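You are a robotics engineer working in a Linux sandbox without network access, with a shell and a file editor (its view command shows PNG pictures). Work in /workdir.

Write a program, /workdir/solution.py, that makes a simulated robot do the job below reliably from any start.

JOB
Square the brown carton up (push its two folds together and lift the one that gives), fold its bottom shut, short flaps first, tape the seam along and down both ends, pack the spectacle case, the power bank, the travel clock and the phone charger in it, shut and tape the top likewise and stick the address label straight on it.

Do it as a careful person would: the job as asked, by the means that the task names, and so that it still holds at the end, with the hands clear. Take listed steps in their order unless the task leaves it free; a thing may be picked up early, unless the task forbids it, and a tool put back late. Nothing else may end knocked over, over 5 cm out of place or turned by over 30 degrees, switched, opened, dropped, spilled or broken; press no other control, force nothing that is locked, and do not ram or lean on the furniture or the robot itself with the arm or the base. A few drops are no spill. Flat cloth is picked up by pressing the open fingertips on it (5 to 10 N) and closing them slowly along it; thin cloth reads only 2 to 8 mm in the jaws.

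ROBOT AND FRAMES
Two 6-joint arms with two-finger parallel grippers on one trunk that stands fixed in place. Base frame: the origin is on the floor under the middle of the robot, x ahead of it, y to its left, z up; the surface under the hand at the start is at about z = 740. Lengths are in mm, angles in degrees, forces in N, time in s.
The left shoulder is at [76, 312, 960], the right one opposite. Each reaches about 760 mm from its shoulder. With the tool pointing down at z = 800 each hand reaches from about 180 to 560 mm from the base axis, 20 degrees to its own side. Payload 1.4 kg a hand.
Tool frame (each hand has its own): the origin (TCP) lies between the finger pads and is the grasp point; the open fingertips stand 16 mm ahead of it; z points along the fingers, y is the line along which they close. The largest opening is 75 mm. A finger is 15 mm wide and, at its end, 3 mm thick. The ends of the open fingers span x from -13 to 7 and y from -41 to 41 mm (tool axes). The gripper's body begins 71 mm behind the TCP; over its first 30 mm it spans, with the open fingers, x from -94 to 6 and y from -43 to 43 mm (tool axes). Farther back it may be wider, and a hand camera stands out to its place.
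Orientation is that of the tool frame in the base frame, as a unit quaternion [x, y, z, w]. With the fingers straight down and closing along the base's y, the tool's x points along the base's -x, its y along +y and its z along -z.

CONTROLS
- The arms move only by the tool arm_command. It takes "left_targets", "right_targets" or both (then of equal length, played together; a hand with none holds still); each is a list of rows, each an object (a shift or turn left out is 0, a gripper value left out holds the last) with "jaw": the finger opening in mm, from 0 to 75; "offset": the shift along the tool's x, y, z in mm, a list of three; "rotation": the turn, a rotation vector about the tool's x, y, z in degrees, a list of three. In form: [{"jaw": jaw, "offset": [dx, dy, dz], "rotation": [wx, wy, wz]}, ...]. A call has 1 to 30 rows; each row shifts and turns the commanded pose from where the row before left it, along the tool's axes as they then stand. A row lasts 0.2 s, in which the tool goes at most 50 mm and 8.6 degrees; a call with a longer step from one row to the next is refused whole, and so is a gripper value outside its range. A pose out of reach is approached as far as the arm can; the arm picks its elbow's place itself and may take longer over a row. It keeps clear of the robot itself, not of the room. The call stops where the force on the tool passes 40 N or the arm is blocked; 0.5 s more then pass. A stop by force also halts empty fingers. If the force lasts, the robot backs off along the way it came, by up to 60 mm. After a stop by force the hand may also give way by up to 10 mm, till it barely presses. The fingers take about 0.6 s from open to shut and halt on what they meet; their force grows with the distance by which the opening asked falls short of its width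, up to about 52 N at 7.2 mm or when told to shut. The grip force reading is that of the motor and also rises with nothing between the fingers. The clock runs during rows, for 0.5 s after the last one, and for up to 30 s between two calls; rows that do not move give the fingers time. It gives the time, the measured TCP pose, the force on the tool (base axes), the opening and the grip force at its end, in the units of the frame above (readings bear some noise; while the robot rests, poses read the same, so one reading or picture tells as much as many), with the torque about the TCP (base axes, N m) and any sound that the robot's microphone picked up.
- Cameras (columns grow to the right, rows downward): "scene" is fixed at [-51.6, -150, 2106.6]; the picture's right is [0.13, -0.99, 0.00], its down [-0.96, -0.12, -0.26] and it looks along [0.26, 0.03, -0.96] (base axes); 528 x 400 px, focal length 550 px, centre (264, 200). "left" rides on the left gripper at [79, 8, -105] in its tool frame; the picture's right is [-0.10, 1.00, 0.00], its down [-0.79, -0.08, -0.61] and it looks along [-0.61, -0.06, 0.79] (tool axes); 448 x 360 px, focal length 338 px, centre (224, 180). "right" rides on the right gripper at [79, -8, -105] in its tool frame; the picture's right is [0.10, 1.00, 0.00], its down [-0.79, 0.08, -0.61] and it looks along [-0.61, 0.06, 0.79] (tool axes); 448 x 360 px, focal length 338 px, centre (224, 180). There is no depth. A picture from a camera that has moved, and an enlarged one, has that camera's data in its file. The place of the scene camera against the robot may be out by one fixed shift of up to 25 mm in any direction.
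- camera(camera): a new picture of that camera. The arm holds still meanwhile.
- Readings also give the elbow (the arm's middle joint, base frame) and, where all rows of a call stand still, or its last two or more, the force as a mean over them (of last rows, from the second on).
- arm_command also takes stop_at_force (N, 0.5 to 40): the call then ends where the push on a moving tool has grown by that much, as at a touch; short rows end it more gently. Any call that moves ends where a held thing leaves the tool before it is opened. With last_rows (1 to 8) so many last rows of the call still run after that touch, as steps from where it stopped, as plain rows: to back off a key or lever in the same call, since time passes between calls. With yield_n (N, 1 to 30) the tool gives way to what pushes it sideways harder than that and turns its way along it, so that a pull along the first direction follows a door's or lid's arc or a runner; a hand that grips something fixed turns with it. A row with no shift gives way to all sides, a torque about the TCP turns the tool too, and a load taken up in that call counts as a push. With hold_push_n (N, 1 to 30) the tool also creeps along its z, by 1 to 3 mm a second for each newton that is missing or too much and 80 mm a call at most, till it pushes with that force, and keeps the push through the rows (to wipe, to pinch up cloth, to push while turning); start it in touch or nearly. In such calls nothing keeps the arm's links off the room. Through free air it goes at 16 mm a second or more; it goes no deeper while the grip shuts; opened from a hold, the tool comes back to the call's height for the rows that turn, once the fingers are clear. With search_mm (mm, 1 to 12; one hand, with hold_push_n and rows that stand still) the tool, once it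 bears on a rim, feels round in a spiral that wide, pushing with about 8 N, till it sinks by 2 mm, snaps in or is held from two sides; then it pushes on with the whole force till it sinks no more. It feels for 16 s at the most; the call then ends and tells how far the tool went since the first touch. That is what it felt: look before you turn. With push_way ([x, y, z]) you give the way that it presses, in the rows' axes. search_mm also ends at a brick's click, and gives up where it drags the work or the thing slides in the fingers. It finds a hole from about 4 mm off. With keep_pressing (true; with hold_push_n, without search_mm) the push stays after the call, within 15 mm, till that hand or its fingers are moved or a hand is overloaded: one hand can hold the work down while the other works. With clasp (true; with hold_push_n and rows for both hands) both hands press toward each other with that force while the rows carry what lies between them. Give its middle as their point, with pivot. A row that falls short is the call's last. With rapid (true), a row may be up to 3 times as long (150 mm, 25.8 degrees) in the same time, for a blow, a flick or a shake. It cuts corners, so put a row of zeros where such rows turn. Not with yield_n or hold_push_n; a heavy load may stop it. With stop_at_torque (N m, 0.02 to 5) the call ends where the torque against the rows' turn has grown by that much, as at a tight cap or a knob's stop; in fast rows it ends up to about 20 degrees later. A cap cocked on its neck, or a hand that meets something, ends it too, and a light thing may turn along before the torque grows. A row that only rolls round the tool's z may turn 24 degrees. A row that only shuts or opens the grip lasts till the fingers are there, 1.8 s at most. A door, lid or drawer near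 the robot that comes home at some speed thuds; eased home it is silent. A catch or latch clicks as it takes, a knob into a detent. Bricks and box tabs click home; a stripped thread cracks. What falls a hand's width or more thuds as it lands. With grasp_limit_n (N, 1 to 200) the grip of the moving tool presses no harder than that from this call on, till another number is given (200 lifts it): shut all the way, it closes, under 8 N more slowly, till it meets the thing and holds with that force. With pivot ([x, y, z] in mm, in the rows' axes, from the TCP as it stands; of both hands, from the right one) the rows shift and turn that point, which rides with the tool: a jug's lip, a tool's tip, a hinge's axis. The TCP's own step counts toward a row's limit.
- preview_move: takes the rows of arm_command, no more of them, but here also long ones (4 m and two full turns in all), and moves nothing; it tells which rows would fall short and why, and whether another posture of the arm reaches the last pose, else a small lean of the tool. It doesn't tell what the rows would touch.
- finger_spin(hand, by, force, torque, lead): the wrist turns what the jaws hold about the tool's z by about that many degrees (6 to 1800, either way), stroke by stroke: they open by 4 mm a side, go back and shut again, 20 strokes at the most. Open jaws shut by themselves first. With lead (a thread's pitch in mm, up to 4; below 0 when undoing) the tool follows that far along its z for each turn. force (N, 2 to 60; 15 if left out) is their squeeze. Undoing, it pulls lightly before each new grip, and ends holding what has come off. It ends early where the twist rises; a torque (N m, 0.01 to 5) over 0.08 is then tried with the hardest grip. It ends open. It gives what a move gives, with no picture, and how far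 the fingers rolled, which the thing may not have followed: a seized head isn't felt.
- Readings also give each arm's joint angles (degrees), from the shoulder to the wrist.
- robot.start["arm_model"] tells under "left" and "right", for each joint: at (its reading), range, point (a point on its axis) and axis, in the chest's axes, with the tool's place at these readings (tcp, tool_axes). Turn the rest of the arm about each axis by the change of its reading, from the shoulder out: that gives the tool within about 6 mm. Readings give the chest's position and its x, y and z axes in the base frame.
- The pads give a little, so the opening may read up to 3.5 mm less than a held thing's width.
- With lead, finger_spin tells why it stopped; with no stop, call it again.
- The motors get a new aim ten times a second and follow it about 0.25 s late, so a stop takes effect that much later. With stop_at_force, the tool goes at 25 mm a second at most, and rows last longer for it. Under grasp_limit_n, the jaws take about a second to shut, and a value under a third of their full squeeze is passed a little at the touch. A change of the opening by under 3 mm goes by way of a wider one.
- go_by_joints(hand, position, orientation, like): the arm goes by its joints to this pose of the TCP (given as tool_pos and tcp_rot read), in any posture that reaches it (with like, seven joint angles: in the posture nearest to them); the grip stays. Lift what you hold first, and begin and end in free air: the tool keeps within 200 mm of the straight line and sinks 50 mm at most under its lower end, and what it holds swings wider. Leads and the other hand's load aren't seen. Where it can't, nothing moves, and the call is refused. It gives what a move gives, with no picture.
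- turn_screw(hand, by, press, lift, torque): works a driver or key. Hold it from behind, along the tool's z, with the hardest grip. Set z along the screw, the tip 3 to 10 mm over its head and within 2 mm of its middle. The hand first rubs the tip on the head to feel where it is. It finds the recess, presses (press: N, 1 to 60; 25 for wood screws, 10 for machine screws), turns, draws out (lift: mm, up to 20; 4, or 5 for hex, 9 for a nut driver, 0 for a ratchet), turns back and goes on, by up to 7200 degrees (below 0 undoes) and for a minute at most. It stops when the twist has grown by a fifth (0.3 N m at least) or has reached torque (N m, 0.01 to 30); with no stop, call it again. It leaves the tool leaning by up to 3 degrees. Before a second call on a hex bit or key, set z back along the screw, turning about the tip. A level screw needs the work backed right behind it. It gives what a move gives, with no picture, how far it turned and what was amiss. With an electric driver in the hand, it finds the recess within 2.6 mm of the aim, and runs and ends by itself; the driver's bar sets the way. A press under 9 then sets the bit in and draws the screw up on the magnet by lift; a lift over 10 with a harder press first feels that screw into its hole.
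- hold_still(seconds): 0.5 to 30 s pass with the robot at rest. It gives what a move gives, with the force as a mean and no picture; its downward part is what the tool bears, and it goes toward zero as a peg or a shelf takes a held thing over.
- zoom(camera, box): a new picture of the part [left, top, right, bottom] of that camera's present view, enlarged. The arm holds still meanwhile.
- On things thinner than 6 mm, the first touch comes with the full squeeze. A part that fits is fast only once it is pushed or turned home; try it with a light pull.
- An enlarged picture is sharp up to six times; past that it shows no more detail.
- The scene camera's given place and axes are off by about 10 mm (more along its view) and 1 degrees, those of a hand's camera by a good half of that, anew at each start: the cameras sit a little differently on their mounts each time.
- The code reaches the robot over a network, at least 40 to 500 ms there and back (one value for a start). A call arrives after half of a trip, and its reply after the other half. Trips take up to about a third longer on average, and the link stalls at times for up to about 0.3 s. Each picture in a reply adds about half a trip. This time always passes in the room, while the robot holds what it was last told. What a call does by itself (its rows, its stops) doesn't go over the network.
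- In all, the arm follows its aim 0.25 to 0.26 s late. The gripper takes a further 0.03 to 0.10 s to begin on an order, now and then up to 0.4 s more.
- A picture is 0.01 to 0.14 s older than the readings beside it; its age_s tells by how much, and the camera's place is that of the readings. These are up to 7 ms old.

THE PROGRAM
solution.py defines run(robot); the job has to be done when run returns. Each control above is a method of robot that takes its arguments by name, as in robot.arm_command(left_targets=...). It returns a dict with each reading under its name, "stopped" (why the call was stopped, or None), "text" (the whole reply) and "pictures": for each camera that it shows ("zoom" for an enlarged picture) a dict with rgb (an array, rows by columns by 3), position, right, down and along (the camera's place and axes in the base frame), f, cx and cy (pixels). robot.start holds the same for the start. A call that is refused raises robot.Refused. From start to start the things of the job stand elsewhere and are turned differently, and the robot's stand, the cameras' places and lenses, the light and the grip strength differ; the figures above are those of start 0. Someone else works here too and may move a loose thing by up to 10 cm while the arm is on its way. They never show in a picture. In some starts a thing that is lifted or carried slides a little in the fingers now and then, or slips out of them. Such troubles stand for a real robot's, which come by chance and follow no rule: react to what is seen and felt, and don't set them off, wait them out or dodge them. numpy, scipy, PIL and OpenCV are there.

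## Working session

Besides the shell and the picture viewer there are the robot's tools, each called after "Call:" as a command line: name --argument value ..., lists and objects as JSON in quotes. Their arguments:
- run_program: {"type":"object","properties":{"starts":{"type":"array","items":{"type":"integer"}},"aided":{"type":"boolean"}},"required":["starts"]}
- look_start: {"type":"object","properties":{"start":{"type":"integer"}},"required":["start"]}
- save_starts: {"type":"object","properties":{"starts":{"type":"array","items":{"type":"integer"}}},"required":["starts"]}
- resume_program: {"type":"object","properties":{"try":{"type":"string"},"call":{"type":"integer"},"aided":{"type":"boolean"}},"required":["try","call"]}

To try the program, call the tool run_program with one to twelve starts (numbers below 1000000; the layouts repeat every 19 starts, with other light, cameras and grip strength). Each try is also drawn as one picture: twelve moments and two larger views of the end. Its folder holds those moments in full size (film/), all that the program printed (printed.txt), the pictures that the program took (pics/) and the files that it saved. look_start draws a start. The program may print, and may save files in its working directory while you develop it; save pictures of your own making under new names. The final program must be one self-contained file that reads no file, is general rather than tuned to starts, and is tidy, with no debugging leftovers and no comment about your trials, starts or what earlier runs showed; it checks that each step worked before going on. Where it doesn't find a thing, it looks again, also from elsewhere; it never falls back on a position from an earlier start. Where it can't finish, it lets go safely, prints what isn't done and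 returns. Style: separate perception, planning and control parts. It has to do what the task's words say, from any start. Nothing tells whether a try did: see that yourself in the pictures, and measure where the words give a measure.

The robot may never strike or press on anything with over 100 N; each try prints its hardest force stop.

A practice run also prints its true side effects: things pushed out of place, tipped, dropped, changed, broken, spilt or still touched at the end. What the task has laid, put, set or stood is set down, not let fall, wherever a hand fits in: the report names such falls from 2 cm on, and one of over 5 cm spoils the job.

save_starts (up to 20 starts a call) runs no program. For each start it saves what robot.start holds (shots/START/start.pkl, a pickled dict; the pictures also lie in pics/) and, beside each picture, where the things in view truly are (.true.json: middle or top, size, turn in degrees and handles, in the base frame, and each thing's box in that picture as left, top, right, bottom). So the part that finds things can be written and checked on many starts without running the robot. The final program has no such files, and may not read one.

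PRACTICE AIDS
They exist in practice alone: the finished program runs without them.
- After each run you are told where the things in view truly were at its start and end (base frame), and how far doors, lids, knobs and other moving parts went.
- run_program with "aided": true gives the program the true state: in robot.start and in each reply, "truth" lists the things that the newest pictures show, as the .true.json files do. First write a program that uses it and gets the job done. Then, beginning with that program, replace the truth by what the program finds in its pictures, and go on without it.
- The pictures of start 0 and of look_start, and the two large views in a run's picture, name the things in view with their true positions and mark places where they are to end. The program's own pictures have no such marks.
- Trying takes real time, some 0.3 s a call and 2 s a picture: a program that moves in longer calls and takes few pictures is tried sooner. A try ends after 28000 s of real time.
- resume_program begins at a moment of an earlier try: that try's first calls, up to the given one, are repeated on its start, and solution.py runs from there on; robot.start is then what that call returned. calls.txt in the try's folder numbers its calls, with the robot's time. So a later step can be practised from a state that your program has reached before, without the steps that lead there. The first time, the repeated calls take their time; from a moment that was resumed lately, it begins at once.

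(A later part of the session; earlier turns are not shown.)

```bash
cd /workdir && sed -n 1,420p src/70_job.py
```

```text
# ======================================================================================================
# THE JOB
# ======================================================================================================

class Job(Worker):
    """The steps of the job."""

    def __init__(self, robot):
        super().__init__(robot)
        self.station = None         # where the carton stands while it is worked on
        self.turning_y = None       # where it has room to be turned over
        self.gun_home = None
        self.views = []             # the pictures taken for the calibration
        self.taped = set()          # the ends of the carton that have their strip
        self.labelling = None

    def calibrate(self):
        """Learns the arms' and the cameras' errors from pictures of the leaflet, and where that stands."""
        obstacles = self.planner.obstacles
        obstacles['unseen things'] = [Box(shift(600, 0, TABLE), vec(600, 1500, 100))]
        obstacles['leaflet'] = [Box(shift(830, -250, TABLE), vec(300, 350, 300))]
        obstacles['unseen back'] = [Box(shift(740, 0, 1000), vec(100, 1500, 900))]
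        calibration, views, target = Calibration(self.hands), [], vec(600, -230, TABLE + 130)
        for _ in range(3):
            tours = [self.planner.varied_look_postures(hand, target, 11) for hand in self.hands]
            for postures in zip(*tours):
                self.travel(dict(zip(self.hands, postures)), OPEN)
                views += self.driver.views(self.hands)
            matches = matched_features(views)
            miss = calibration.fit(views, matches)
            self.leaflet = find_leaflet(feature_points(views, matches, 0.8), 3, self.rng)
            dbg('cal', len(matches[0]), '%.2f' % miss, self.leaflet.pose[:3, 3], self.leaflet.half, self.leaflet.pose[:3, 2] * 10, T('carton leaflet'))
            if self.leaflet and len(matches[0]) > 1500 and miss < 0.8:
                obstacles['leaflet'] = [self.leaflet]
                obstacles['unseen back'] = [Box(shift(self.leaflet.pose[0, 3] + 210, 0, 1000), vec(100, 1500, 900))]
                self.views = views
                return
            target = self.leaflet.pose[:3, 3] if self.leaflet else target + (0, 200, 0)
        raise Setback('the cameras could not be calibrated')

    def leaflet_foot(self, y):
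        """The x at which the leaflet meets the table."""
        normal, middle = self.leaflet.pose[:3, 2], self.leaflet.pose[:3, 3]
        return middle[0] - normal[1:] @ (vec(y, TABLE) - middle[1:]) / normal[0]

    def survey(self):
        """Finds the table's edges and all the things."""
        views = self.sweep_table()
        Calibration(self.hands).fit(self.views + views, matched_features(self.views + views))
        self.views = []
        for hand in self.hands:
            hand.table_tint = table_tint([view for view in views if view.arm is hand])
        self.table = self.planner.table = TableTop(views, self.leaflet.pose[0, 3] + 20)
        keep('survey', (views, self.leaflet))
        dbg('table', self.table.outline.min(0), self.table.outline.max(0))
        things = sorted((self.gun, self.feeder, *self.items), key=lambda thing: 'white' in thing.colours)
        missing = [thing for thing in things if not self.spot(thing, views)]
        if missing:
            self.seek(missing)
        self.gun_home = self.gun.pose
        middle = self.leaflet.pose[1, 3]
        rough, _ = find_carton(Carton(self.leaflet_foot(middle) - 170, middle), views, roam=120)
        self.note(rough)
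        self.lay_out()

    def lay_out(self):
        """Chooses the carton's station: in reach of both arms, on the table, before the leaflet, beside the feeder."""
        def clear(x, y, beyond=0):
            needed = Box(on_table(x, y), vec(WIDTH / 2 + CARD + beyond, LENGTH / 2 + CARD, TUBE))
            return all(needed.distance(box.corners()).min() > 5 for box in self.feeder.boxes())

        right_end = min(self.table.outline[:, 0, 1].min(), place(self.gun.pose, Gun.MASS_CENTRE)[1] - 140)
        self.planner.obstacles.update({'unseen things': [], 'right side': wall_at(right_end - 5)})
        x = next(x for x in range(415, 600, 5) if self.table.room([(x - WIDTH / 2, -122)]) > 22)
        x = min(x, self.leaflet_foot(-122) - WIDTH / 2 - 16)
        spots = [(max(x - away, min(x, 388)), -122 - away) for away in range(0, 200, 2)]
        self.station = *next(spot for spot in spots if clear(*spot)), 1.5
        self.turning_y = next(y for _, y in spots if clear(self.station[0], y, beyond=40))
        dbg('station', self.station, self.turning_y)

    def needed_slide(self):
        """How far the flat carton has to go from the robot, and can go, before it is opened."""
        reach = np.vstack(self.carton.solids())[:, 0]
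        return max(min(DECK_FRONT + 48 - reach.min(), self.leaflet_foot(self.carton.y) - 14 - reach.max()), 0)

    def make_room(self):
        """Moves aside the items that lie where the hands and the carton will need to be."""
        station = on_table(*self.station)
        zones = [Box(station @ shift(-20, -100), vec(125, 270, 200)), Box(station @ shift(-100), vec(100, 150, 200))]
        for slid in (0, self.needed_slide()):
            fold = on_table(self.carton.x, self.carton.y, self.carton.yaw) @ shift(slid, Squaring.FOLD)
            zones += [Box(fold @ shift(25, -80), vec(90, 230, 200)), Box(fold @ shift(0, -100), vec(135, 140, 200))]
        for item in sorted(self.items, key=lambda item: -item.pose[1, 3]):
            if min(zone.distance(item.solids()[0]).min() for zone in zones) < 0:
                self.move_item(item, product(range(240, 560, 30), range(40, 400, 30)),
                               lambda pose: self.crowding(item, pose, zones) + norm(pose[:2, 3] - (340, 200)) / 200)

    def plan_squaring(self):
        slide = self.needed_slide()

        def paths(**settings):
            way = Squaring(self.carton, slide, **settings)
            return {self.left: [way.left(12, 40), way.left(12, 2), way.left(0, 2, -way.push(0) - 2 * UP),
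                                way.left(angle=60), way.left(angle=95), way.left(150, 130, angle=95)],
                    self.right: [way.right(20, 40), way.right(20, 2), way.right(0, 8, way.push(0)),
                                 way.right(angle=60), way.right(angle=95), way.right(angle=140)]}

        settings = dict(x=(0, 12), left_tilt=(38, 8), left_late_tilt=(53, 4), left_lean=(-5, 15), right_tilt=(35, 5),
                        right_lean=(-8, 12))
        chosen, _ = self.planner.best(paths, settings, ignore=('carton',), touching=('table',))
        dbg('squaring', slide, chosen, _)
        return Squaring(self.carton, slide, **chosen)

    def square_up(self):
        """Pushes the folds together, lifts the right one and carries it well past square, as the card springs back."""
        left, right, move = self.left, self.right, self.driver.move
        self.see_carton(self.carton)
        way = self.plan_squaring()
        height = wanted = (8, 9.3, 7, 8.5)[self.failures % 4] # of the right fingertips: they have to meet the upper card

        def tips():
            return place(inv(way.frame), [left.tip, right.tip])

        def at_fold(out, angle, force=(0, 0, 0)):
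            return way.right(out, right_level + np.interp(angle, (0, 90), (height, -2)), force, angle)

        self.travel({left: way.left(12, 45), right: way.right(16, 45)}, 0)
        move({left: way.left(12, 12), right: way.right(16, 12)}, BRISK)
        move({left: way.left(12, -2, (0, 0, -3)), right: way.right(16, -2, (0, 0, -3))}, CREEP, rest=1)
        (_, stop, left_level), (_, _, right_level) = tips()
        dbg('levels', tips().ravel())
        clear, way.left_fold = 16 + stop - way.left_fold, stop
        self.possible = [way.opened_to(corner) for corner in (2, 25, 55, 87)]
        for _ in range(5):
            move({right: [at_fold(clear, way.first_angle), at_fold(-3, way.first_angle, (0, 2, 0))]}, CREEP)
            too_high = height + right.error()[2] - wanted
            dbg('contact', tips().ravel(), height, too_high)
            if abs(too_high) < 1.2:
                break
            height -= 0.8 * too_high
        out = np.clip(stop - tips()[1, 1] - LENGTH - WIDTH * cos(way.first_angle), -4, 12)
        for angle in way.stages():
            push = way.push(angle)
            move({left: way.left(0, left_level, -push - 2 * UP, angle), right: at_fold(out, angle, push)}, rest=angle < 15)
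            radius = norm((tips()[1] - tips()[0])[1:] + (LENGTH + 2, 0))
            dbg(angle, radius, tips().ravel(), tr())
            if radius > WIDTH + 12:
                move({right: at_fold(out, way.first_angle, push)})
                raise Setback('the fold did not give')
            if radius < WIDTH - 18:
                raise Setback('the fingers slid off the fold')

        def over(angle, force):
            return at_fold(out, angle, force * unit(vec(0, cos(angle), -sin(angle) - 2 * (angle > 136))))

        self.note(way.opened_to(87))
        move({right: over(95, 4)})
        move({left: [left.here(), left.here().moved(along(way.frame, 0, 25, 50))]})
        move({left: way.left(135, 130, angle=95)}, BRISK)
        move({right: [over(angle, 4 - (angle > 136)) for angle in (105, 115, 125, 135, 141, 146)]})
        dbg('over', tips().ravel(), tr())
        self.driver.wait(16)
        move({right: [over(angle, 0) for angle in (135, 125, 105, 85)]})
        move({right: right.aim.moved(along(way.frame, 0, -50, 40))})
        self.see_carton(self.carton, loose=(10,), others=self.possible[:3])
        if self.carton.corner < 78:
            raise Setback('the carton sprang back')

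    def stationed(self, carton, **otherwise):
        """The carton as it would be at its station, drawn back from there if it would touch the leaflet."""
        x, y, yaw = self.station
        placed = replace(carton, **{**dict(x=x, y=y, yaw=yaw, corner=90.0), **otherwise})
        return replace(placed, x=x + min(self.leaflet_foot(placed.y) - 10 - np.vstack(placed.solids())[:, 0].max(), 0))

    def at_station(self, slack=1.0):
        wanted = self.stationed(self.carton)
        distance, angle = apart(self.carton.pose, wanted.pose)
        cramped = self.carton.x < min(wanted.x - 6 * slack, DECK_FRONT + 242)
        return distance < 12 * slack and angle < 2 * slack and abs(self.carton.corner - 90) < 4 and not cramped

    def set_straight(self, slack=1.0):
        """Clasps the carton and sets it down again till it stands square at its station."""
        for _ in range(3):
            if not self.at_station(slack):
                self.tumble(0)

    def tumble(self, angle=90, **outcome):
        """Turns the carton over by an angle and sets it down at its station."""
        if angle and self.carton.lying == outcome['lying']:
            return

        def way_for(yaw, **settings):
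            landing = dict(outcome, y=self.turning_y, yaw=self.station[2] + yaw) if angle else {}
            return Tumble(self.carton, self.stationed(self.carton, **landing), angle, **settings)

        def paths(**settings):
            way = way_for(**settings)
            return self.both(lambda side: way.approach(side)[:2] + way.carry(side)[::2] + way.leave(side)[1:])

        def penalty(**settings):
            turning, landing = way_for(**settings).swept()
            return sum(2 * shortfall(box.distance(turning).min(), 8 + angle / 6) + shortfall(box.distance(landing).min(), 8)
                       for box in (self.leaflet, DECK, *self.feeder.boxes()))

        settings = dict(Tumble.SETTINGS, yaw=(0, 14))
        if self.carton.lying and not angle:
            settings['middle'] = (-55, 8)       # one fingertip over the other keeps the end walls upright
        chosen, cost = self.planner.best(paths, settings, penalty, ignore=('carton',))
        dbg('tumble', chosen, cost)
        if cost > 15 and angle and not self.at_station(2):
            self.tumble(0)
            return self.tumble(angle, **outcome)
        way = way_for(**chosen)
        self.travel(self.both(lambda side: way.approach(side)[0]), way.JAW)
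        self.driver.move(self.both(lambda side: way.approach(side)[1:] + way.carry(side)[:2]))
        dbg('span', norm(self.left.tip - self.right.tip), self.left.error(), self.right.error(), tr())
        if abs(norm(self.left.tip - self.right.tip) - way.SPAN) > 20:
            self.driver.move(self.both(lambda side: way.carry(side)[:1] + way.approach(side)[::-1]))
            raise Setback('the hands missed the carton')
        self.possible = [way.after, self.stationed(self.carton, y=way.after.y)]
        self.driver.move(self.both(lambda side: way.carry(side)[2:-2]), 70)
        dbg('turned', norm(self.left.tip - self.right.tip), self.left.error(), self.right.error(), tr())
        self.driver.move(self.both(lambda side: way.carry(side)[-2:]), CREEP)
        dbg('down', norm(self.left.tip - self.right.tip), self.left.error(), self.right.error(), tr())
        self.driver.move(self.both(way.leave))
        self.see_carton(way.after, loose=(5,), others=self.possible[1:] if angle else ())
        if self.carton.lying != way.after.lying:
            self.possible = [way.after]
            raise Setback('the carton did not turn over')

    def shift_gun(self, pose_for, settings, paths_for=lambda pose: []):
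        """Lifts the gun a little and lays it down at the best of the poses that some settings give."""
        def way_for(tilt, roll, last_roll, **others):
            return gun_grip(tilt, roll), gun_grip(tilt, last_roll), pose_for(**others)

        def paths(**chosen):
            grip, last_grip, pose = way_for(**chosen)
            return {self.right: [Aim(at, Gun.JAW).moved(up * UP) for at in (self.gun.pose @ grip, pose @ last_grip)
                                 for up in (0, self.HOVER)] + paths_for(pose)}

        def plan():
            chosen, _ = self.planner.best(paths, dict(tilt=(0, 15), roll=(0, 10), last_roll=(0, 6), **settings),
                                          lambda **chosen: self.gun_crowding(way_for(**chosen)[2]),
                                          ignore=(self.gun.name,), touching=('table',), alone=True)
            dbg('gun shift', chosen, _)
            return way_for(**chosen)

        _, last_grip, pose = self.pick_up(self.right, self.gun, plan)
        self.set_down(self.right, self.gun, last_grip, pose)

    def gun_crowding(self, pose):
        centres, radii = place(pose, Gun.SPHERES[:, :3]), Gun.SPHERES[:, 3]
        flat = on_table(self.carton.x, self.carton.y, self.carton.yaw)
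        others = [self.leaflet, DECK, *self.planner.obstacles['right side'],
                  Box(on_table(*self.station), vec(130, 250, 200)), Box(flat, vec(110, Squaring.FOLD + 85, 200))]
        return (shortfall(self.table.room([place(pose, Gun.MASS_CENTRE)]), 40)
                + max(reach_to(-1, (pose @ Taping.GRIP)[:, 3]) - 495, 0) ** 2 / 100
                + shortfall(min((box.distance(centres) - radii).min() for box in others), 25))

    def ready_gun(self, tolerance=1):
        """Turns the gun on the table, if need be, so that the wrist can take it the way round that taping needs."""
        def taking(pose):
            return [Aim(pose @ Taping.GRIP, Gun.JAW).moved(up * UP) for up in (0, self.HOVER)]

        def pose_for(x, y, turned):
            return shift(x, y) @ self.gun.pose @ shift(*Gun.ROLL) @ rz(turned) @ shift(*-vec(*Gun.ROLL))

        strain = self.planner.strain({self.right: taking(self.gun.pose)}, (self.gun.name,), ('table',), alone=True)
        if strain + self.gun_crowding(self.gun.pose) > tolerance:
            self.shift_gun(pose_for, dict(x=(0, 60), y=(0, 60), turned=(20, 30)),
                           lambda pose: taking(pose) + taking(shift(10, -10) @ pose @ rz(-3)))

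    def return_gun(self):
        """Lays the gun back as it was found."""
        for _ in range(3):
            self.inspect(self.right, self.gun)
            distance, angle = apart(self.gun.pose @ shift(*Gun.MASS_CENTRE), self.gun_home @ shift(*Gun.MASS_CENTRE))
            if distance < 20 and angle < 10:
                return
            self.shift_gun(lambda: self.gun_home, {})
        raise Setback('the tape gun does not stay in its place')

    def fold(self, folding):
        """Folds two opposite flaps in, far and long enough for their creases to take a set."""
        self.set_straight(1 if self.carton.other_end_shut else 2)
        chosen, _ = self.planner.best(lambda **settings: self.both(folding(self.carton, **settings).outline),
                                      folding.SETTINGS, lambda **settings: folding(self.carton, **settings).penalty(),
                                      ignore=('carton',))
        dbg('fold', chosen, _)
        way = folding(self.carton, **chosen)
        self.travel(self.both(way.approach), 0)
        self.possible = [way.folded_to(way.RESTING), *way.half_done()]
        for sides in way.turns():
            self.push_flaps(way, [hand for hand in self.hands if hand.side in sides])
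        self.driver.wait(8)
        went_down = [hand.side for hand in self.hands if norm(hand.error()) < 30]
        self.driver.move(self.both(way.leave))
        dbg('left', went_down, tr())
        self.see_carton(way.folded_to(way.RESTING, went_down), loose=(3, 15, 15), others=way.half_done() * (len(went_down) < 2))
        if not all(map(folding(self.carton).is_set, way.FLAPS)):
            raise Setback('a flap did not go down')

    def push_flaps(self, way, hands):
        """Pushes the flaps of some hands in, stage by stage, and harder where they catch."""
        reached = {hand: -90.0 for hand in hands}
        for angle, force in way.STAGES:
            for extra in way.HARDER.get(angle, (0,)):
                if min(reached.values()) < 0.9 * angle or (angle > 60 and not extra):
                    self.driver.move({hand: way.aim(hand.side, angle + 3 * extra, force + extra * way.SHARE[hand.side],
                                                    square_to=reached[hand] + (12 if extra else 25)) for hand in hands})
                    reached = {hand: way.reached(hand.side, hand.tip) for hand in hands}
                    dbg((angle, force + extra), np.array([*reached.values()]), self.left.error(), self.right.error(), tr())
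            if angle in way.HARDER and min(reached.values()) < 0.65 * angle:
                self.driver.move({hand: [way.aim(hand.side, reached[hand]), way.aim(hand.side, 0), way.approach(hand.side)]
                                  for hand in hands})
                raise Setback('a flap is caught')

    def hold_shut(self):
        """Presses both long flaps down with the left fingers, one on each side of the seam."""
        if self.carton.flaps == SHUT:
            self.see_carton(replace(self.carton, flaps=AJAR), loose=(3, 15, 15))
        self.set_straight()
        chosen, _ = self.planner.best(lambda **settings: {self.left: holding_down(self.carton, **settings)},
                                      dict(tilt=(42, 5)), ignore=('carton',), alone=True)
        dbg('hold', chosen, _)
        first, *further = holding_down(self.carton, **chosen)
        self.travel({self.left: first}, first.jaw)
        for aim in further:
            self.driver.move({self.left: aim})
            dbg('hold', self.left.error(), tr())
        if abs(self.left.error()[2]) > 12:
            raise Setback('the flaps do not lie flat')
        self.see_carton(replace(self.carton, flaps=SHUT), hands=[self.right])
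        self.possible = [replace(self.carton, flaps=AJAR)]

    def roll(self, aims, speed=SLOW, laying=True):
        """Rolls the gun along a part of its way. The tape is heard to rip off the roll as it is laid, and to snap if it parts."""
        self.driver.move({self.right: aims}, speed, rest=1)
        dbg('roll', place(inv(self.carton.top), place(self.right.pose, self.right.aim.at)), self.right.error(), ''.join(s[0] for s in self.driver.sounds), tr())
        if norm(self.right.error()) > 20:
            raise Setback('the roller left its way')
        if 'snap' in self.driver.sounds or (laying and 'rip' not in self.driver.sounds):
            raise Setback('the tape did not run on')
        if laying:
            self.driver.sounds.clear()

    def tape(self, end):
        """Lays one strip up the right wall, along the seam and down the left wall."""
        if end not in self.taped:
            self.ready_gun(tolerance=8)
            self.hold_shut()
            way = self.plan_taping()
            self.pick_up(self.right, self.gun, lambda: (way.grip,))
            far, near = way.approach()
            self.travel({self.right: far})
            self.driver.move({self.right: near})
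            self.driver.settle(self.right, tolerance=1.5)
            self.lay_strip(way)
            self.taped.add(end)
            self.part_strip(way)
            self.travel({self.right: way.overhead()})
            self.set_down(self.right, self.gun, way.grip, self.gun.pose)
        self.see_carton(replace(self.carton, flaps=SHUT))
        if not self.looks_taped():
            self.taped.remove(end)
            raise Setback('the tape does not cover the seam and both ends')

    def looks_taped(self):
        dbg('taped', '%.2f' % taped_share(self.carton_views, self.carton))
        if taped_share(self.carton_views, self.carton) > 0.8:
            return True
        top = self.carton.top
        views = self.look(self.both(lambda side: (place(top, [(x, side * LENGTH / 2, -30) for x in (-70, 0, 70)]),
                                                  place(top, (-70, 310 * side, 260)))))
        dbg('taped again', '%.2f' % taped_share(self.carton_views + views, self.carton))
        return taped_share(self.carton_views + views, self.carton) > 0.8

    def lay_strip(self, way):
        left, right, move = self.left, self.right, self.driver.move
        self.driver.sounds.clear()
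        move({right: way.up_the_wall()[:3]}, rest=1)
        del self.driver.sounds[:-1]     # it does no harm if the tape parts at the first touch and takes again
        self.roll(way.up_the_wall()[3:], 1.5 * CREEP)
        self.roll(way.onto_the_top(), 1.5 * CREEP, laying=False)
        self.driver.settle(right, tolerance=3)
        self.roll(way.first_half())
        move({left: [left.here(), left.here().moved((0, 25, 35))]})
        self.stand_aside(left)
        self.roll(way.second_half())
        way.frame = shift(z=0.7 * right.error()[2]) @ way.frame     # to the level of the top as the roller feels it
        move({right: way.off_the_top()}, CREEP, rest=1)
        dbg('edge', right.error())
        if right.error()[2] > 8:        # the roller hangs on the edge
            move({right: right.aim.moved(along(way.frame, 0, 8, 0))}, CREEP, rest=1)
        self.roll(way.off_the_top()[-1:], CREEP, laying=False)
        over, *pinning = way.pinning()
        self.travel({left: over}, 0)
        move({left: pinning})
        self.roll(way.down_the_wall()[:-1], 1.5 * CREEP)
        move({right: way.down_the_wall()[-1]}, 1.5 * CREEP, rest=1)
        dbg('end', right.error(), self.driver.sounds)

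    def part_strip(self, way):
        easing, *parting = way.parting()
        with suppress(FellShort):
            self.driver.move({self.right: easing})
            self.driver.move({self.left: [self.left.here(), way.pinning()[0]]})
        self.stand_aside(self.left)
        self.driver.move({self.right: parting})
        dbg('parted', self.right.error(), self.driver.sounds)
        if 'snap' not in self.driver.sounds:
            raise Setback('the tape did not part')

    def plan_taping(self):
        def paths(**settings):
            way = Taping(self.carton, **settings)
            self.right.load = self.gun.load(way.grip)
            over, _, pressing = way.pinning()
            return {self.left: [aside(1), aside(1), over, pressing, pressing, pressing, over],
                    self.right: [way.up_the_wall()[1], *way.off_the_top()[::3], *way.down_the_wall()[::3],
```

```bash
cd /workdir && sed -n 420,615p src/70_job.py
```

```text
                    self.right: [way.up_the_wall()[1], *way.off_the_top()[::3], *way.down_the_wall()[::3],
                                 *way.parting()[:1] * 2]}

        chosen, _ = self.planner.best(paths, Taping.SETTINGS, ignore=(self.gun.name,), touching=('carton', 'table'))
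        dbg('taping', chosen, _)
        self.right.load = Load()
        return Taping(self.carton, **chosen)

    def in_carton(self, item):
        x, y, _ = place(inv(self.carton.pose), item.pose[:3, 3])
        return abs(x) < WIDTH / 2 and abs(y) < LENGTH / 2

    def hand_over(self, item, grip):
        """The left hand lays an item where the right one can take it by a grip."""
        def penalty(pose):
            return (self.crowding(item, pose, room=25) + self.best_side(self.right, item, pose, grip)[1]
                    + (norm(pose[:2, 3] - (320, 70)) / 60) ** 2)

        self.move_item(item, self.BETWEEN_HANDS, penalty)

    def plan_packing(self, item):
        chosen, cost = self.planner.best(lambda yaw: {self.right: Packing(self.carton, item, yaw).way_in()},
                                         dict(yaw=(0, 2.5)), ignore=('carton', *Packing.SLOTS), alone=True)
        dbg('packing', item.name, chosen, cost)
        return Packing(self.carton, item, **chosen), cost

    def pack(self, item):
        """Sets an item down in its place in the carton."""
        if self.in_carton(item):
            return
        right, move = self.right, self.driver.move
        way, cost = self.plan_packing(item)
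        if cost > 8:
            self.set_straight()
            way, _ = self.plan_packing(item)

        def plan():
            if self.best_side(right, item, item.pose, way.grip)[1] > 3:
                self.hand_over(item, way.grip)
            self.stand_aside(self.left)
            return self.best_side(right, item, item.pose, way.grip)

        self.pick_up(right, item, plan)
        entry, *further = way.way_in()
        self.travel({right: entry}, rest=3)
        self.driver.settle(right, tolerance=2)
        move({right: further}, 1.5 * SLOW)
        self.driver.settle(right, tolerance=2)
        move({right: way.aim(-5)}, 1.5 * CREEP)
        dbg('placed', right.error(), tr(item.name, 'brown carton'))
        if right.error()[2] > 16 + 8 * self.failures:
            move({right: way.way_in()[::-1]})
            raise Setback(f'the {item.name} does not go down into its place')
        right.load, item.pose = Load(), way.pose
        if self.driver.grip(right, item.width + 7) < item.width + 5.5:
            self.driver.grip(right, right.width - 1.5)      # or the fingers would wedge in the carton
        move({right: further[-1]})
        if item is self.items[0]:
            move({right: way.making_room()})
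        move({right: [further[0], entry]}, BRISK)
        dbg('out', tr(item.name, 'brown carton'))
        self.note(item)
        self.see_carton(self.carton)
        self.check_packed(item)

    def check_packed(self, item):
        corners, = item.solids()
        dbg('seen', '%.2f' % seen_share(self.carton_views, corners, item.colours))
        if seen_share(self.carton_views, corners, item.colours) < 0.2:
            from_above = self.look({self.right: (corners[::5], item.pose[:3, 3] + 400 * UP)})
            if seen_share(from_above, corners, item.colours) < 0.2:
                self.lost.append(item)
                raise Setback(f'the {item.name} is not seen in its place')

    def plan_labelling(self):
        plans = []
        for flip in (-1, 1):
            def paths(**settings):
                way = Labelling(self.feeder, flip, **settings)
                return {self.left: way.laying(self.carton) + way.leaving(self.carton)}

            def fetching(**settings):
                way = Labelling(self.feeder, flip, **settings)
                return self.planner.strain({self.left: way.to_feeder() + way.from_feeder()}, (self.feeder.name,), alone=True)

            chosen, cost = self.planner.best(paths, Labelling.SETTINGS, fetching, ignore=('carton',), alone=True)
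            dbg('label', flip, chosen, cost)
            plans.append((Labelling(self.feeder, flip, **chosen), cost))
        return min(plans, key=lambda plan: plan[1])[0]

    def take_label(self):
        """Peels the label off the feeder with the left hand."""
        left, right, move = self.left, self.right, self.driver.move
        self.stand_aside(right)
        self.inspect(left, self.feeder)
        way = self.labelling = self.plan_labelling()
        first, *further = way.to_feeder()
        self.travel({left: first}, first.jaw, rest=3)
        move({left: further})
        self.driver.settle(left)
        self.driver.grip(left, 0)
        move({left: way.from_feeder()})
        dbg('taken', tr('address label'))
        left.load, held = way.load(), way.in_fingers(left.pose)
        views = self.look({right: (held, held.mean(axis=0) + (30, -200, 220))})
        dbg('held', '%.2f' % seen_share(views, held, self.feeder.colours))
        keep('label', (views, held))
        if seen_share(views, held, self.feeder.colours) < 0.15 and self.spot(self.feeder, views, near=50):
            left.load = Load()
            raise Setback('the label did not come off the feeder')

    def lay_label(self):
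        """The left hand lays the label on the top, and the right one pins its far end while the left lets go."""
        left, right, move, way = self.left, self.right, self.driver.move, self.labelling
        if not left.load:
            return
        self.stand_aside(right)
        first, *further = way.laying(self.carton)
        self.travel({left: first}, rest=3)
        self.driver.settle(left)
        move({left: further}, CREEP)
        left.load = Load()
        dbg('laid', left.error(), tr('address label', 'brown carton'))
        over, near, pressing = self.plan_pressing(way.target(self.carton), 38)
        self.travel({right: over}, 0)
        move({right: [near, pressing]})
        self.driver.grip(left, 10)
        move({left: way.leaving(self.carton)}, CREEP)
        dbg('left', left.error(), tr('address label', 'brown carton'))
        self.stand_aside(left)
        move({right: [near, over]})
        self.press_along(way.target(self.carton), (0, -38))

    def plan_pressing(self, label_pose, x):
        chosen, _ = self.planner.best(lambda **settings: {self.right: pressing_on(label_pose, x, **settings)},
                                      dict(tilt=(25, 10), lean=(-10, 15)), touching=('carton',))
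        dbg('press', chosen, _)
        return pressing_on(label_pose, x, **chosen)

    def press_along(self, label_pose, places):
        for x in places:
            over, near, pressing = self.plan_pressing(label_pose, x)
            self.travel({self.right: over}, 0)
            self.driver.move({self.right: [near, pressing]}, rest=2)
            self.driver.move({self.right: [near, over]})
        dbg('pressed', tr('address label', 'brown carton'))

    def check_label(self):
        self.see_carton(self.carton)
        label = Feeder.label_at(self.carton.top[2, 3] - TABLE)
        label.pose = self.labelling.target(self.carton) @ shift(z=-label.high[2])
        pose, quality = find_thing(label, self.carton_views, where=lambda spot: norm(spot - label.pose[:2, 3]) < 60)
        dbg('label', '%.2f' % quality, pose is not None and (place(inv(self.carton.top), pose[:3, 3]), heading(inv(label.pose) @ pose)))
        if quality < 0.45:
            raise Setback('the label is not seen on the carton')
        if abs(wrap(heading(inv(label.pose) @ pose), 180)) > 10:
            raise Setback('the label is askew')

    def steps(self):
        def shutting(end):
            return [(f'folding the short {end} flaps', lambda: self.fold(ShortFolding)),
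                    (f'folding the long {end} flaps', lambda: self.fold(LongFolding)),
                    (f'taping the {end}', lambda: self.tape(end))]

        return [('calibrating', self.calibrate), ('finding the things', self.survey), ('making room', self.make_room),
                ('laying the tape gun ready', self.ready_gun), ('squaring the carton up', self.square_up),
                ('standing it up', lambda: self.tumble(lying=False)), *shutting('bottom'),
                ('laying the carton down', lambda: self.tumble(lying=True, other_end_shut=True, flaps=UPRIGHT)),
                ('standing it on its bottom', lambda: self.tumble(lying=False)),
                *[(f'packing the {item.name}', lambda item=item: self.pack(item)) for item in self.items],
                *shutting('top'), ('taking the label', self.take_label), ('sticking the label on', self.lay_label),
                ('laying the tape gun back', self.return_gun), ('checking the label', self.check_label),
                ('taking the hands clear', lambda: self.stand_aside(*self.hands))]

    def give_up(self):
        """Lets go safely and leaves the place as tidy as it can."""
        with suppress(Exception):
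            self.recover()
        if self.gun_home is not None and not self.right.load:
            with suppress(Exception):
                self.return_gun()
        with suppress(Exception):
            self.stand_aside(*self.hands)


def run(robot):
    job = Job(robot)
    steps = job.steps()
    for number, (_, step) in enumerate(steps):
        try:
            job.attempt(step)
        except Setback as setback:
            job.give_up()
            print(f'Stopped, as {setback}. Not done: ' + ', '.join(name for name, _ in steps[number:]) + '.')
            return
    print('The carton is packed, taped and labelled.')
```

```bash
cd /workdir && cat dev/g; cat dev/s; dev/g 110 136 . 190 | sed -n '/^11@\|11@/,$p' | head -90
```

```text
#!/bin/bash
# g RUN START [pattern] [width]: short log
grep -E "${3:-!!|^# }" /workdir/runs/$1_start$2/log.txt | sed -E 's/ (bw|rw|lbf|rbf):[0-9]+\??//g; s/\[ +/[/g; s/  +/ /g; s/np.float64//g' | grep -vE '!! heard: [a-z, ]*$|STEP|DONE|Traceback' | cut -c1-${4:-170}
#!/bin/bash
# s RUN START from to [width] : log segment without truth columns
/workdir/dev/seg $1 $2 $3 $4 600 | sed -E 's/\b[bflr][bt]?[fw]:-?[0-9]+\??//g; s/\bc-?[0-9]+,-?[0-9]+,[0-9]+ y-?[0-9]+ t[0-9]+\??//; s/  */ /g' | cut -c1-${5:-170}
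```

```bash
cd /workdir && cat dev/seg; dev/s 110 136 11 12 200 | head -80
```

```text
#!/bin/bash
# seg RUN START from to [width]
awk -v a=$3 -v b=$4 '{n=($1=="#")?$2:$1} n>=a && n<=b' /workdir/runs/$1_start$2/log.txt | sed -E 's/ (bw|lw|rw):(89|90|91)\??//g; s/carton ([0-9-]+,[0-9-]+,[0-9]+ y)/c\1/' | cut -c1-${5:-190}
11 arm l[448,249,1072] w75 r[448,-200,949] w75 
12 arm l[448,249,1072] w75 r[448,-200,949] w75 
```

```bash
cd /workdir && dev/s 110 117 1 3 200 | head -50;  dev/s 110 117 11 12 200 | head -40
```

```text
1 go_ l[294,410,952] w75 
2 go_ r[326,-276,955] w75 
3 arm l[296,209,977] w75 r[364,-148,1050] w75 
11 arm l[299,120,1086] w75 r[447,-201,946] w75 
12 arm l[299,120,1086] w75 r[448,-201,947] w75 
```

```bash
cd /workdir && dev/s 110 136 340 420 170 | head -120
```

```text
340 hol 
# 340 DONE 10 clock 805.2 real 1101.1 cpu 102.5
# 340 STEP 11 packing the spectacle case
# 340 packing spectacle case {yaw=1.9} 3.4 r0J6=110
341 arm r[267,-388,1014] w75 
# 341 shift plan spectacle case [7.5 5.9 8.2 7.1]
342 arm l[386,192,830] w75 
343 arm l[386,192,830] w75 
# 344 spot spectacle case 1.1 390,189/-89 err 4.5,-12.2/0.6
345 arm l[386,190,798] w72 
346 arm l[383,190,797] w72 
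347 arm l[384,190,800] w72 
348 arm l[385,188,760] w72 
# 348 grasp [ 0.1 -0.6 -1.3]
# 349 spot spectacle case 0.6 388,189/-88 err 3.1,-12.1/2.0
350 arm l[385,189,759] w52 
351 arm l[386,188,832] w52 
352 arm l[385,96,831] w52 
353 arm l[387,96,780] w52 
354 arm l[387,96,760] w52 
# 354 set down [ 1.8 -0.1 4. ] 51.6
355 arm l[387,97,761] w52 
356 arm l[388,97,761] w72 
357 arm l[388,97,830] w72 
358 arm l[260,384,1016] w72 
359 arm r[369,108,803] w75 
360 arm r[368,108,802] w75 
# 361 spot spectacle case 1.2 366,90/-61 err -15.5,-17.9/0.7
362 arm r[317,67,911] w75 
363 arm r[317,66,910] w75 
# 364 spot spectacle case 1.1 385,112/-61 err 3.7,4.0/0.6
365 arm r[266,-388,1018] w75 
# 365 shift plan spectacle case [7.5 5.9]
366 arm l[379,111,831] w74 
367 arm l[379,111,831] w74 
# 368 spot spectacle case 1.1 390,98/-61 err 9.1,-10.1/0.7
369 arm l[372,130,930] w74 
370 arm l[373,130,930] w74 
# 371 spot spectacle case 1.1 386,109/-62 err 5.3,0.9/0.0
# 371 shift plan spectacle case [7.5 7. ]
372 arm l[384,109,831] w74 
373 arm l[383,109,798] w72 
374 arm l[382,108,797] w72 
375 arm l[381,108,759] w72 
376 arm l[381,108,759] w72 
# 376 grasp [-1. 0. -1.2]
377 arm l[381,107,759] w52 
378 arm l[381,107,830] w52 
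379 arm l[368,98,830] w52 
380 arm l[368,97,778] w52 
381 arm l[369,96,759] w52 
# 381 set down [ 1.4 -0.4 4.4] 51.6
382 arm l[369,96,760] w52 
383 arm l[370,96,760] w72 
384 arm l[370,97,829] w72 
385 arm l[261,384,1017] w72 
386 arm r[354,109,802] w75 
387 arm r[354,108,800] w75 
# 388 spot spectacle case 1.2 354,80/-73 err -15.1,-17.5/-0.2
389 arm r[278,60,915] w75 
390 arm r[277,58,914] w75 
# 391 spot spectacle case 1.1 375,100/-73 err 5.6,3.5/-0.1
392 arm r[265,-388,1018] w75 
# 392 shift plan spectacle case [7.5 5.9]
393 arm l[372,100,831] w74 
394 arm l[372,99,832] w74 
# 395 spot spectacle case 1.1 377,84/-73 err 7.8,-13.3/-0.3
396 arm l[320,87,900] w74 
397 arm l[320,87,900] w74 
# 398 spot spectacle case 1.2 374,97/-74 err 4.8,-0.3/-0.7
# 398 shift plan spectacle case [7.5 5.9]
399 arm l[371,100,831] w74 
400 arm l[373,99,799] w72 
401 arm l[365,96,796] w72 
402 arm l[370,98,800] w72 
403 arm l[371,99,760] w72 
# 403 grasp [ 0.2 1.3 -1. ]
404 arm l[371,99,760] w52 
405 arm l[371,100,832] w52 
406 arm l[389,100,832] w52 
407 arm l[388,101,779] w52 
408 arm l[389,100,760] w52 
# 408 set down [3.3 3.1 4.3] 51.6
409 arm l[390,104,761] w52 
410 arm l[390,103,761] w72 
411 arm l[392,105,829] w72 
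412 arm l[261,384,1016] w72 
413 arm r[368,99,801] w75 
414 arm r[374,108,794] w72 
415 arm r[369,107,794] w72 
416 arm r[370,107,794] w72 
417 arm r[370,107,794] w72 
418 arm r[370,105,758] w72 
419 arm r[371,104,759] w72 
420 arm r[371,108,759] w72 
```

```bash
cd /workdir && cat src/20_robot.py | sed -n 1,226p
```

```text
# ======================================================================================================
# MODEL OF THE ROBOT
# ======================================================================================================

TABLE = 740.0
DOWN = ry(180)                          # tool straight down, closing along the base's y
TIP = vec(2, 0, 16)                     # the end of the shut fingers, in the tool frame
OPEN = 75.0
FLANGE = ry(90) @ shift(44, 0, 166.3)   # from the last joint to the tool
UPPER_ARM, FOREARM, FOREARM_RISE, WRIST_LINK = 264.0, 245.0, 60.0, 74.0
JOINT_RANGE = np.array([[-148, -88, 24, -88, 2, -118], [173, 118, 175, 88, 178, 118]], float)
STIFFNESS = np.radians([80, 80, 80, 10, 10, 10])        # N m for each degree that a joint lags its command
FRICTION = vec(0.3, 0.83, 0.48, 0.35, 0.42, 0.42)       # degrees of lag before a joint moves
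FLEX = vec(0.05, 0.05, 0.05, 0.3, 0.3, 0.3)             # degrees for each N m, unseen by the motors
PLAY = vec(0.15, 0.25, 0.12, 0.1, 0.13, 0)              # degrees, taken up on the side of the load
LINK_WEIGHTS = ((1, (0, 0, 132), 12.2), (2, (122, 0, 30), 8.3), (3, (37, 0, 0), 4.5),
                (4, (0, 0, 0), 3.4), (5, (85, 0, 0), 7.4))
DECK_FRONT = 160.0                      # of the plate on which the arms stand
DECK = Box(shift(DECK_FRONT - 200, 0, 819), vec(200, 455, 36))
ROBOT_BODY = [DECK, Box(shift(0, 0, 1130), vec(48, 48, 280)), Box(shift(10, 0, 1450), vec(100, 150, 110)),
              *[Box(shift(60, y, 905), vec(55, 55, 55)) for y in (300, -300)]]


def reach_to(side, point):
    """How far a point is from the upright axis of an arm."""
    return norm(point[:2] - vec(60, 300 * side))


def link_frames(side, joints):
    """The frames of the six joints and of the tool; side is 1 for the left arm and -1 for the right."""
    q = np.moveaxis(np.asarray(joints, float), -1, 0)
    frames = [shift(60, 300 * side, 960) @ rz(-side * q[0])]
    for step in (shift(20) @ ry(q[1]), shift(z=UPPER_ARM) @ ry(q[2] - 90),
                 shift(FOREARM, 0, FOREARM_RISE) @ ry(q[3]), shift(WRIST_LINK) @ rz(side * (q[4] - 90)),
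                 rx(-side * q[5]), FLANGE):
        frames.append(frames[-1] @ step)
    return frames


def joints_for(side, tool):
    """Inverse kinematics. A pose beyond reach comes out with the elbow past its range."""
    hand = shift(-60, -300 * side, -960) @ tool @ inv(FLANGE)
    azimuth = atan2(hand[..., 1, 3], hand[..., 0, 3])
    hand = rz(-azimuth) @ hand
    swing = np.degrees(np.arcsin(np.clip(hand[..., 1, 0], -1, 1)))
    pitch = wrap(atan2(-hand[..., 2, 0], hand[..., 0, 0]) - 60) + 60
    rolled = rz(-swing) @ ry(-pitch) @ hand
    out = hand[..., 0, 3] - 20 - WRIST_LINK * cos(pitch)
    up = hand[..., 2, 3] + WRIST_LINK * sin(pitch)
    lower = np.hypot(FOREARM, FOREARM_RISE)
    stretch = (out ** 2 + up ** 2 - UPPER_ARM ** 2 - lower ** 2) / (2 * UPPER_ARM * lower)
    bend = np.degrees(np.arccos(np.clip(stretch, -1, 1))) - 60 * np.maximum(stretch - 1, 0)
    shoulder = atan2(out, up) - atan2(lower * sin(bend), UPPER_ARM + lower * cos(bend))
    elbow = bend + atan2(FOREARM_RISE, FOREARM)
    return np.stack([-side * azimuth, shoulder, elbow, pitch - shoulder - elbow + 90, 90 + side * swing,
                     -side * atan2(rolled[..., 2, 1], rolled[..., 1, 1])], axis=-1)


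def reads_well(joints):
    """Whether postures keep away from those in which two joints act alike; there the readings go astray."""
    wrist = link_frames(1, joints)[4][..., :2, 3]
    return (norm(wrist - (60, 300), axis=-1) * sin(joints[..., 4]) > 110) & (np.abs(joints[..., 4] - 90) < 65)


def joint_axes(side, frames):
    return np.stack([sign * frame[..., :3, column] for frame, column, sign
                     in zip(frames, (2, 1, 1, 1, 2, 0), (-side, 1, 1, 1, side, -side))], axis=-2)


def levers(side, frames, point):
    """The torque on each joint for a unit force at a point along each base axis (6 x 3, in m)."""
    arms = [point - frame[..., :3, 3] for frame in frames[:6]]
    return np.cross(joint_axes(side, frames), np.stack(arms, axis=-2)) / 1000


def shift_rates(side, joints):
    """The degrees by which each joint turns to shift the tool by 1 mm along each base axis (6 x 3)."""
    frames = link_frames(side, joints)
    effects = np.hstack([levers(side, frames, frames[-1][:3, 3]), 0.3 * joint_axes(side, frames)])
    return np.degrees(effects @ inv(effects.T @ effects + 0.007 ** 2 * np.eye(6)))[:, :3] / 1000


def gravity_torques(side, joints):
    frames = link_frames(side, joints)
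    return sum(-weight * levers(side, frames, frames[link][..., :3, :] @ vec(*centre, 1))[..., 2]
               * (np.arange(6) <= link) for link, centre, weight in LINK_WEIGHTS)


def sag(side, joints, effort=0.0):
    """How far the links lie from the motors' readings, under their weight and the motors' further effort."""
    torques = gravity_torques(side, joints) - effort
    return FLEX * torques + PLAY * np.tanh(torques / 0.05)


def hand_spheres(side, jaw):
    """Spheres (x, y, z, radius) in the tool frame that fill the hand, from the fingertips back."""
    fingers = [(x, sign * (jaw / 2 + out), z, radius) for x, z, out, radius
               in ((2, 11, 1, 5), (-3, -2, 1, 9), (-6, -18, 2, 13), (-25, -28, 3, 13), (-8, -48, 7, 17),
                   (-42, -49, 6, 18), (-82, -52, 9, 17)) for sign in (-1, 1)]
    body = [(x, y, -69, 17) for x in (-78, -44, -10) for y in (-27, 0, 27)]
    wrist = [(-44, 0, -100, 31), (-44, 0, -130, 31), (-44, 0, -166, 38)]
    camera = [(0, 0, -115, 15), (35, 0, -115, 15), (79, 8 * side, -112, 26)]
    return np.array(fingers + body + wrist + camera, float)


UPPER_ARM_SPHERES = np.array([(0, 0, z, 40) for z in np.linspace(UPPER_ARM, 0, 7)])
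FOREARM_SPHERES = np.array([(x, -11, FOREARM_RISE + 9, radius) for x, radius
                            in zip(np.linspace(24, FOREARM, 7), (57, 48, 40, 35, 35, 40, 48))])
WRIST_SPHERES = np.array([(0, 5, 0, 41), (40, 0, 55, 33), (WRIST_LINK, 0, 62, 39)], float)


@dataclass
class Load:
    """What a hand carries, in the tool frame."""
    spheres: np.ndarray = field(default_factory=lambda: np.zeros((0, 4)))
    weight: float = 0.0
    centre: tuple = (0, 0, 0)
    thing: object = None
    grip: np.ndarray = None     # the tool's pose in the thing's frame

    def __bool__(self):
        return len(self.spheres) > 0


@dataclass
class Aim:
    """Where a tool is to be, with which opening, and the force that its point `at` is to exert."""
    pose: np.ndarray
    jaw: float = None
    force: tuple = (0, 0, 0)
    at: tuple = tuple(TIP)

    def moved(self, by):
        return replace(self, pose=shift(*by) @ self.pose)

    def pressing(self, force):
        return replace(self, force=force)

    def towards(self, other, share):
        force = (1 - share) * vec(*self.force) + share * vec(*other.force)
        return replace(other, pose=blend(self.pose, other.pose, share, other.at), force=force)


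class Arm:
    """One arm: its calibration and its present state.

    Unless called `read`, joint angles are those at which a faultless arm on `base` would hold the tool where it is.
    """

    def __init__(self, name, side):
        self.name, self.side = name, side
        self.offsets = np.zeros(6)      # true joint angles less their readings
        self.base = np.eye(4)           # the shift by which the robot itself makes up for these offsets
        self.mount = np.eye(4)          # the hand camera in the tool frame, as the robot gives it
        self.mount_error = np.eye(4)    # the true camera against that
        self.table_tint = np.zeros(3)   # the colour in which that camera sees the table
        self.load = Load()
        self.read = np.zeros(6)
        self.command = np.zeros(6)      # the joint angles last asked of the motors
        self.effort = np.zeros(6)       # torques asked for beyond the arm's own weight
        self.width = OPEN

    def posture(self, read):
        """What the tool's pose depends on besides the calibration: the bent links' angles and the shift rates."""
        return read + sag(self.side, read, self.effort), shift_rates(self.side, read)

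    def pose_in(self, posture):
        bent, rates = posture
        return link_frames(self.side, bent + self.offsets + rates @ self.base[:3, 3])[-1]

    @property
    def pose(self):
        return self.pose_in(self.posture(self.read))

    @property
    def joints(self):
        return self.solve(self.pose)

    @property
    def camera(self):
        return self.mount @ self.mount_error

    def mount_in(self, picture):
        """The camera's mount by a picture's data, which also makes up for the rounding of the joint readings."""
        return inv(link_frames(self.side, self.read)[-1]) @ facing(picture['position'], picture['along'], picture['right'])

    @property
    def tip(self):
        return place(self.pose, TIP)

    def tool(self, joints):
        return self.base @ link_frames(self.side, joints)[-1]

    def solve(self, pose):
        return joints_for(self.side, inv(self.base) @ pose)

    def margin(self, joints):
        """Degrees left to the nearest joint limit."""
        read = joints - self.offsets
        return np.minimum(read - JOINT_RANGE[0], JOINT_RANGE[1] - read).min(axis=-1)

    def levers(self, joints, point):
        frames = link_frames(self.side, joints)
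        return levers(self.side, frames, (frames[-1] @ vec(*point, 1))[..., :3])

    def effort_for(self, joints, force, at):
        """The torques that bear the load and exert a force at a point of the tool."""
        pushing = np.einsum('...ij,...j->...i', self.levers(joints, at), np.asarray(force, float))
        return pushing + self.levers(joints, self.load.centre)[..., 2] * self.load.weight

    def commands_for(self, joints, effort):
        """What to ask of the soft joints for them to stand at these angles and exert these torques."""
        return joints - self.offsets - sag(self.side, joints, effort) + effort / STIFFNESS

    def spheres(self, joints, jaw=None, as_read=False):
        """Centres and radii of the spheres that fill the hand, its load, the wrist, forearm and upper arm."""
        frames = link_frames(self.side, joints)
        hand = np.vstack([hand_spheres(self.side, self.width if jaw is None else jaw), self.load.spheres])
        parts = ((frames[6], hand), (frames[3], WRIST_SPHERES), (frames[2], FOREARM_SPHERES),
                 (frames[1], UPPER_ARM_SPHERES))
        centres = [own[:, :3] @ np.swapaxes(frame[..., :3, :3], -1, -2) + frame[..., None, :3, 3]
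                   for frame, own in parts]
        return (np.concatenate(centres, axis=-2) + (0 if as_read else self.base[:3, 3]),
                np.concatenate([own[:, 3] for _, own in parts]))
```

```bash
cd /workdir && dev/s 110 136 420 470 150 | grep '^#' | head -30; dev/g 110 136 'cal|offs|base' 250 | head; ls runs | grep -E '^1(0[0-9]|10)_' | tr '\n' ' '
```

```text
# 421 grasp [-4.5 -5.1 -6.4]
# 428 spot spectacle case 0.8 383,101/-62 err 3.3,-1.0/-0.7
# 432 spot spectacle case 0.8 368,103/-61 err -19.6,-3.5/0.2
# 435 spot spectacle case 0.8 378,105/-61 err 0.0,5.4/0.0
# 435 SETBACK the spectacle case could not be gripped | <lambda>:2762 pack:2635 pick_up:2128
# 440 carton 0.94 427,-118/-1.5 c88.5 f[0 0 0 0] err [2.5 4.6 1.9] | 
# 440 packing spectacle case {yaw=1.9} 3.4 r0J6=110
# 444 spot spectacle case 0.8 370,108/-62 err -13.1,-4.2/-1.0
# 450 grasp [-0.9 1.1 -0.5]
# 451 spot spectacle case 0.5 379,106/-75 err 6.7,-25.6/-51.1
# 458 spot spectacle case 0.8 366,121/-61 err 4.6,-4.4/-88.7
# 459 shift plan spectacle case [8.1 6.3]
# 462 spot spectacle case 0.9 377,98/-66 err 16.5,-27.4/85.6
# 465 spot spectacle case 0.6 371,130/-60 err 10.2,5.4/-88.1
# 465 shift plan spectacle case [8.1 6.7]
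# 468 spot spectacle case 0.8 375,91/-60 err 14.2,-34.1/-88.1
# 49 cal 5883 0.33 [685. -256.7 880.7] [166.2 240. 2. ] [-9.3 0.4 3.6] {name=carton leaflet centre=[705.0, -270.0, 883.0] size=[420.0, 145.0, 287.0] yaw=-92.0 tilt=0 foot_top_z=[740.0, 1027.0] n=49}
100_start2 100_start3 100_start4 100_start5 100_start6 100_start7 101_start10 101_start11 101_start13 101_start14 101_start15 101_start3 101_start8 101_start9 102_start10 102_start13 102_start8 103_start8 104_start10 104_start13 104_start8 105_start10 105_start15 105_start16 105_start17 105_start18 105_start2 105_start3 105_start8 106_start15 106_start16 106_start17 106_start18 106_start22 106_start31 107_start35 107_start36 107_start38 107_start39 107_start42 107_start43 107_start44 107_start45 107_start47 107_start49 107_start50 107_start51 108_start57 108_start59 108_start60 108_start64 108_start65 108_start66 108_start67 108_start69 108_start70 108_start71 108_start72 108_start75 109_start100 109_start101 109_start102 109_start103 109_start104 109_start105 109_start106 109_start107 109_start108 109_start109 109_start110 109_start111 110_start108 110_start112 110_start113 110_start114 110_start115 110_start116 110_start117 110_start118 110_start126 110_start127 110_start129 110_start136 
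```

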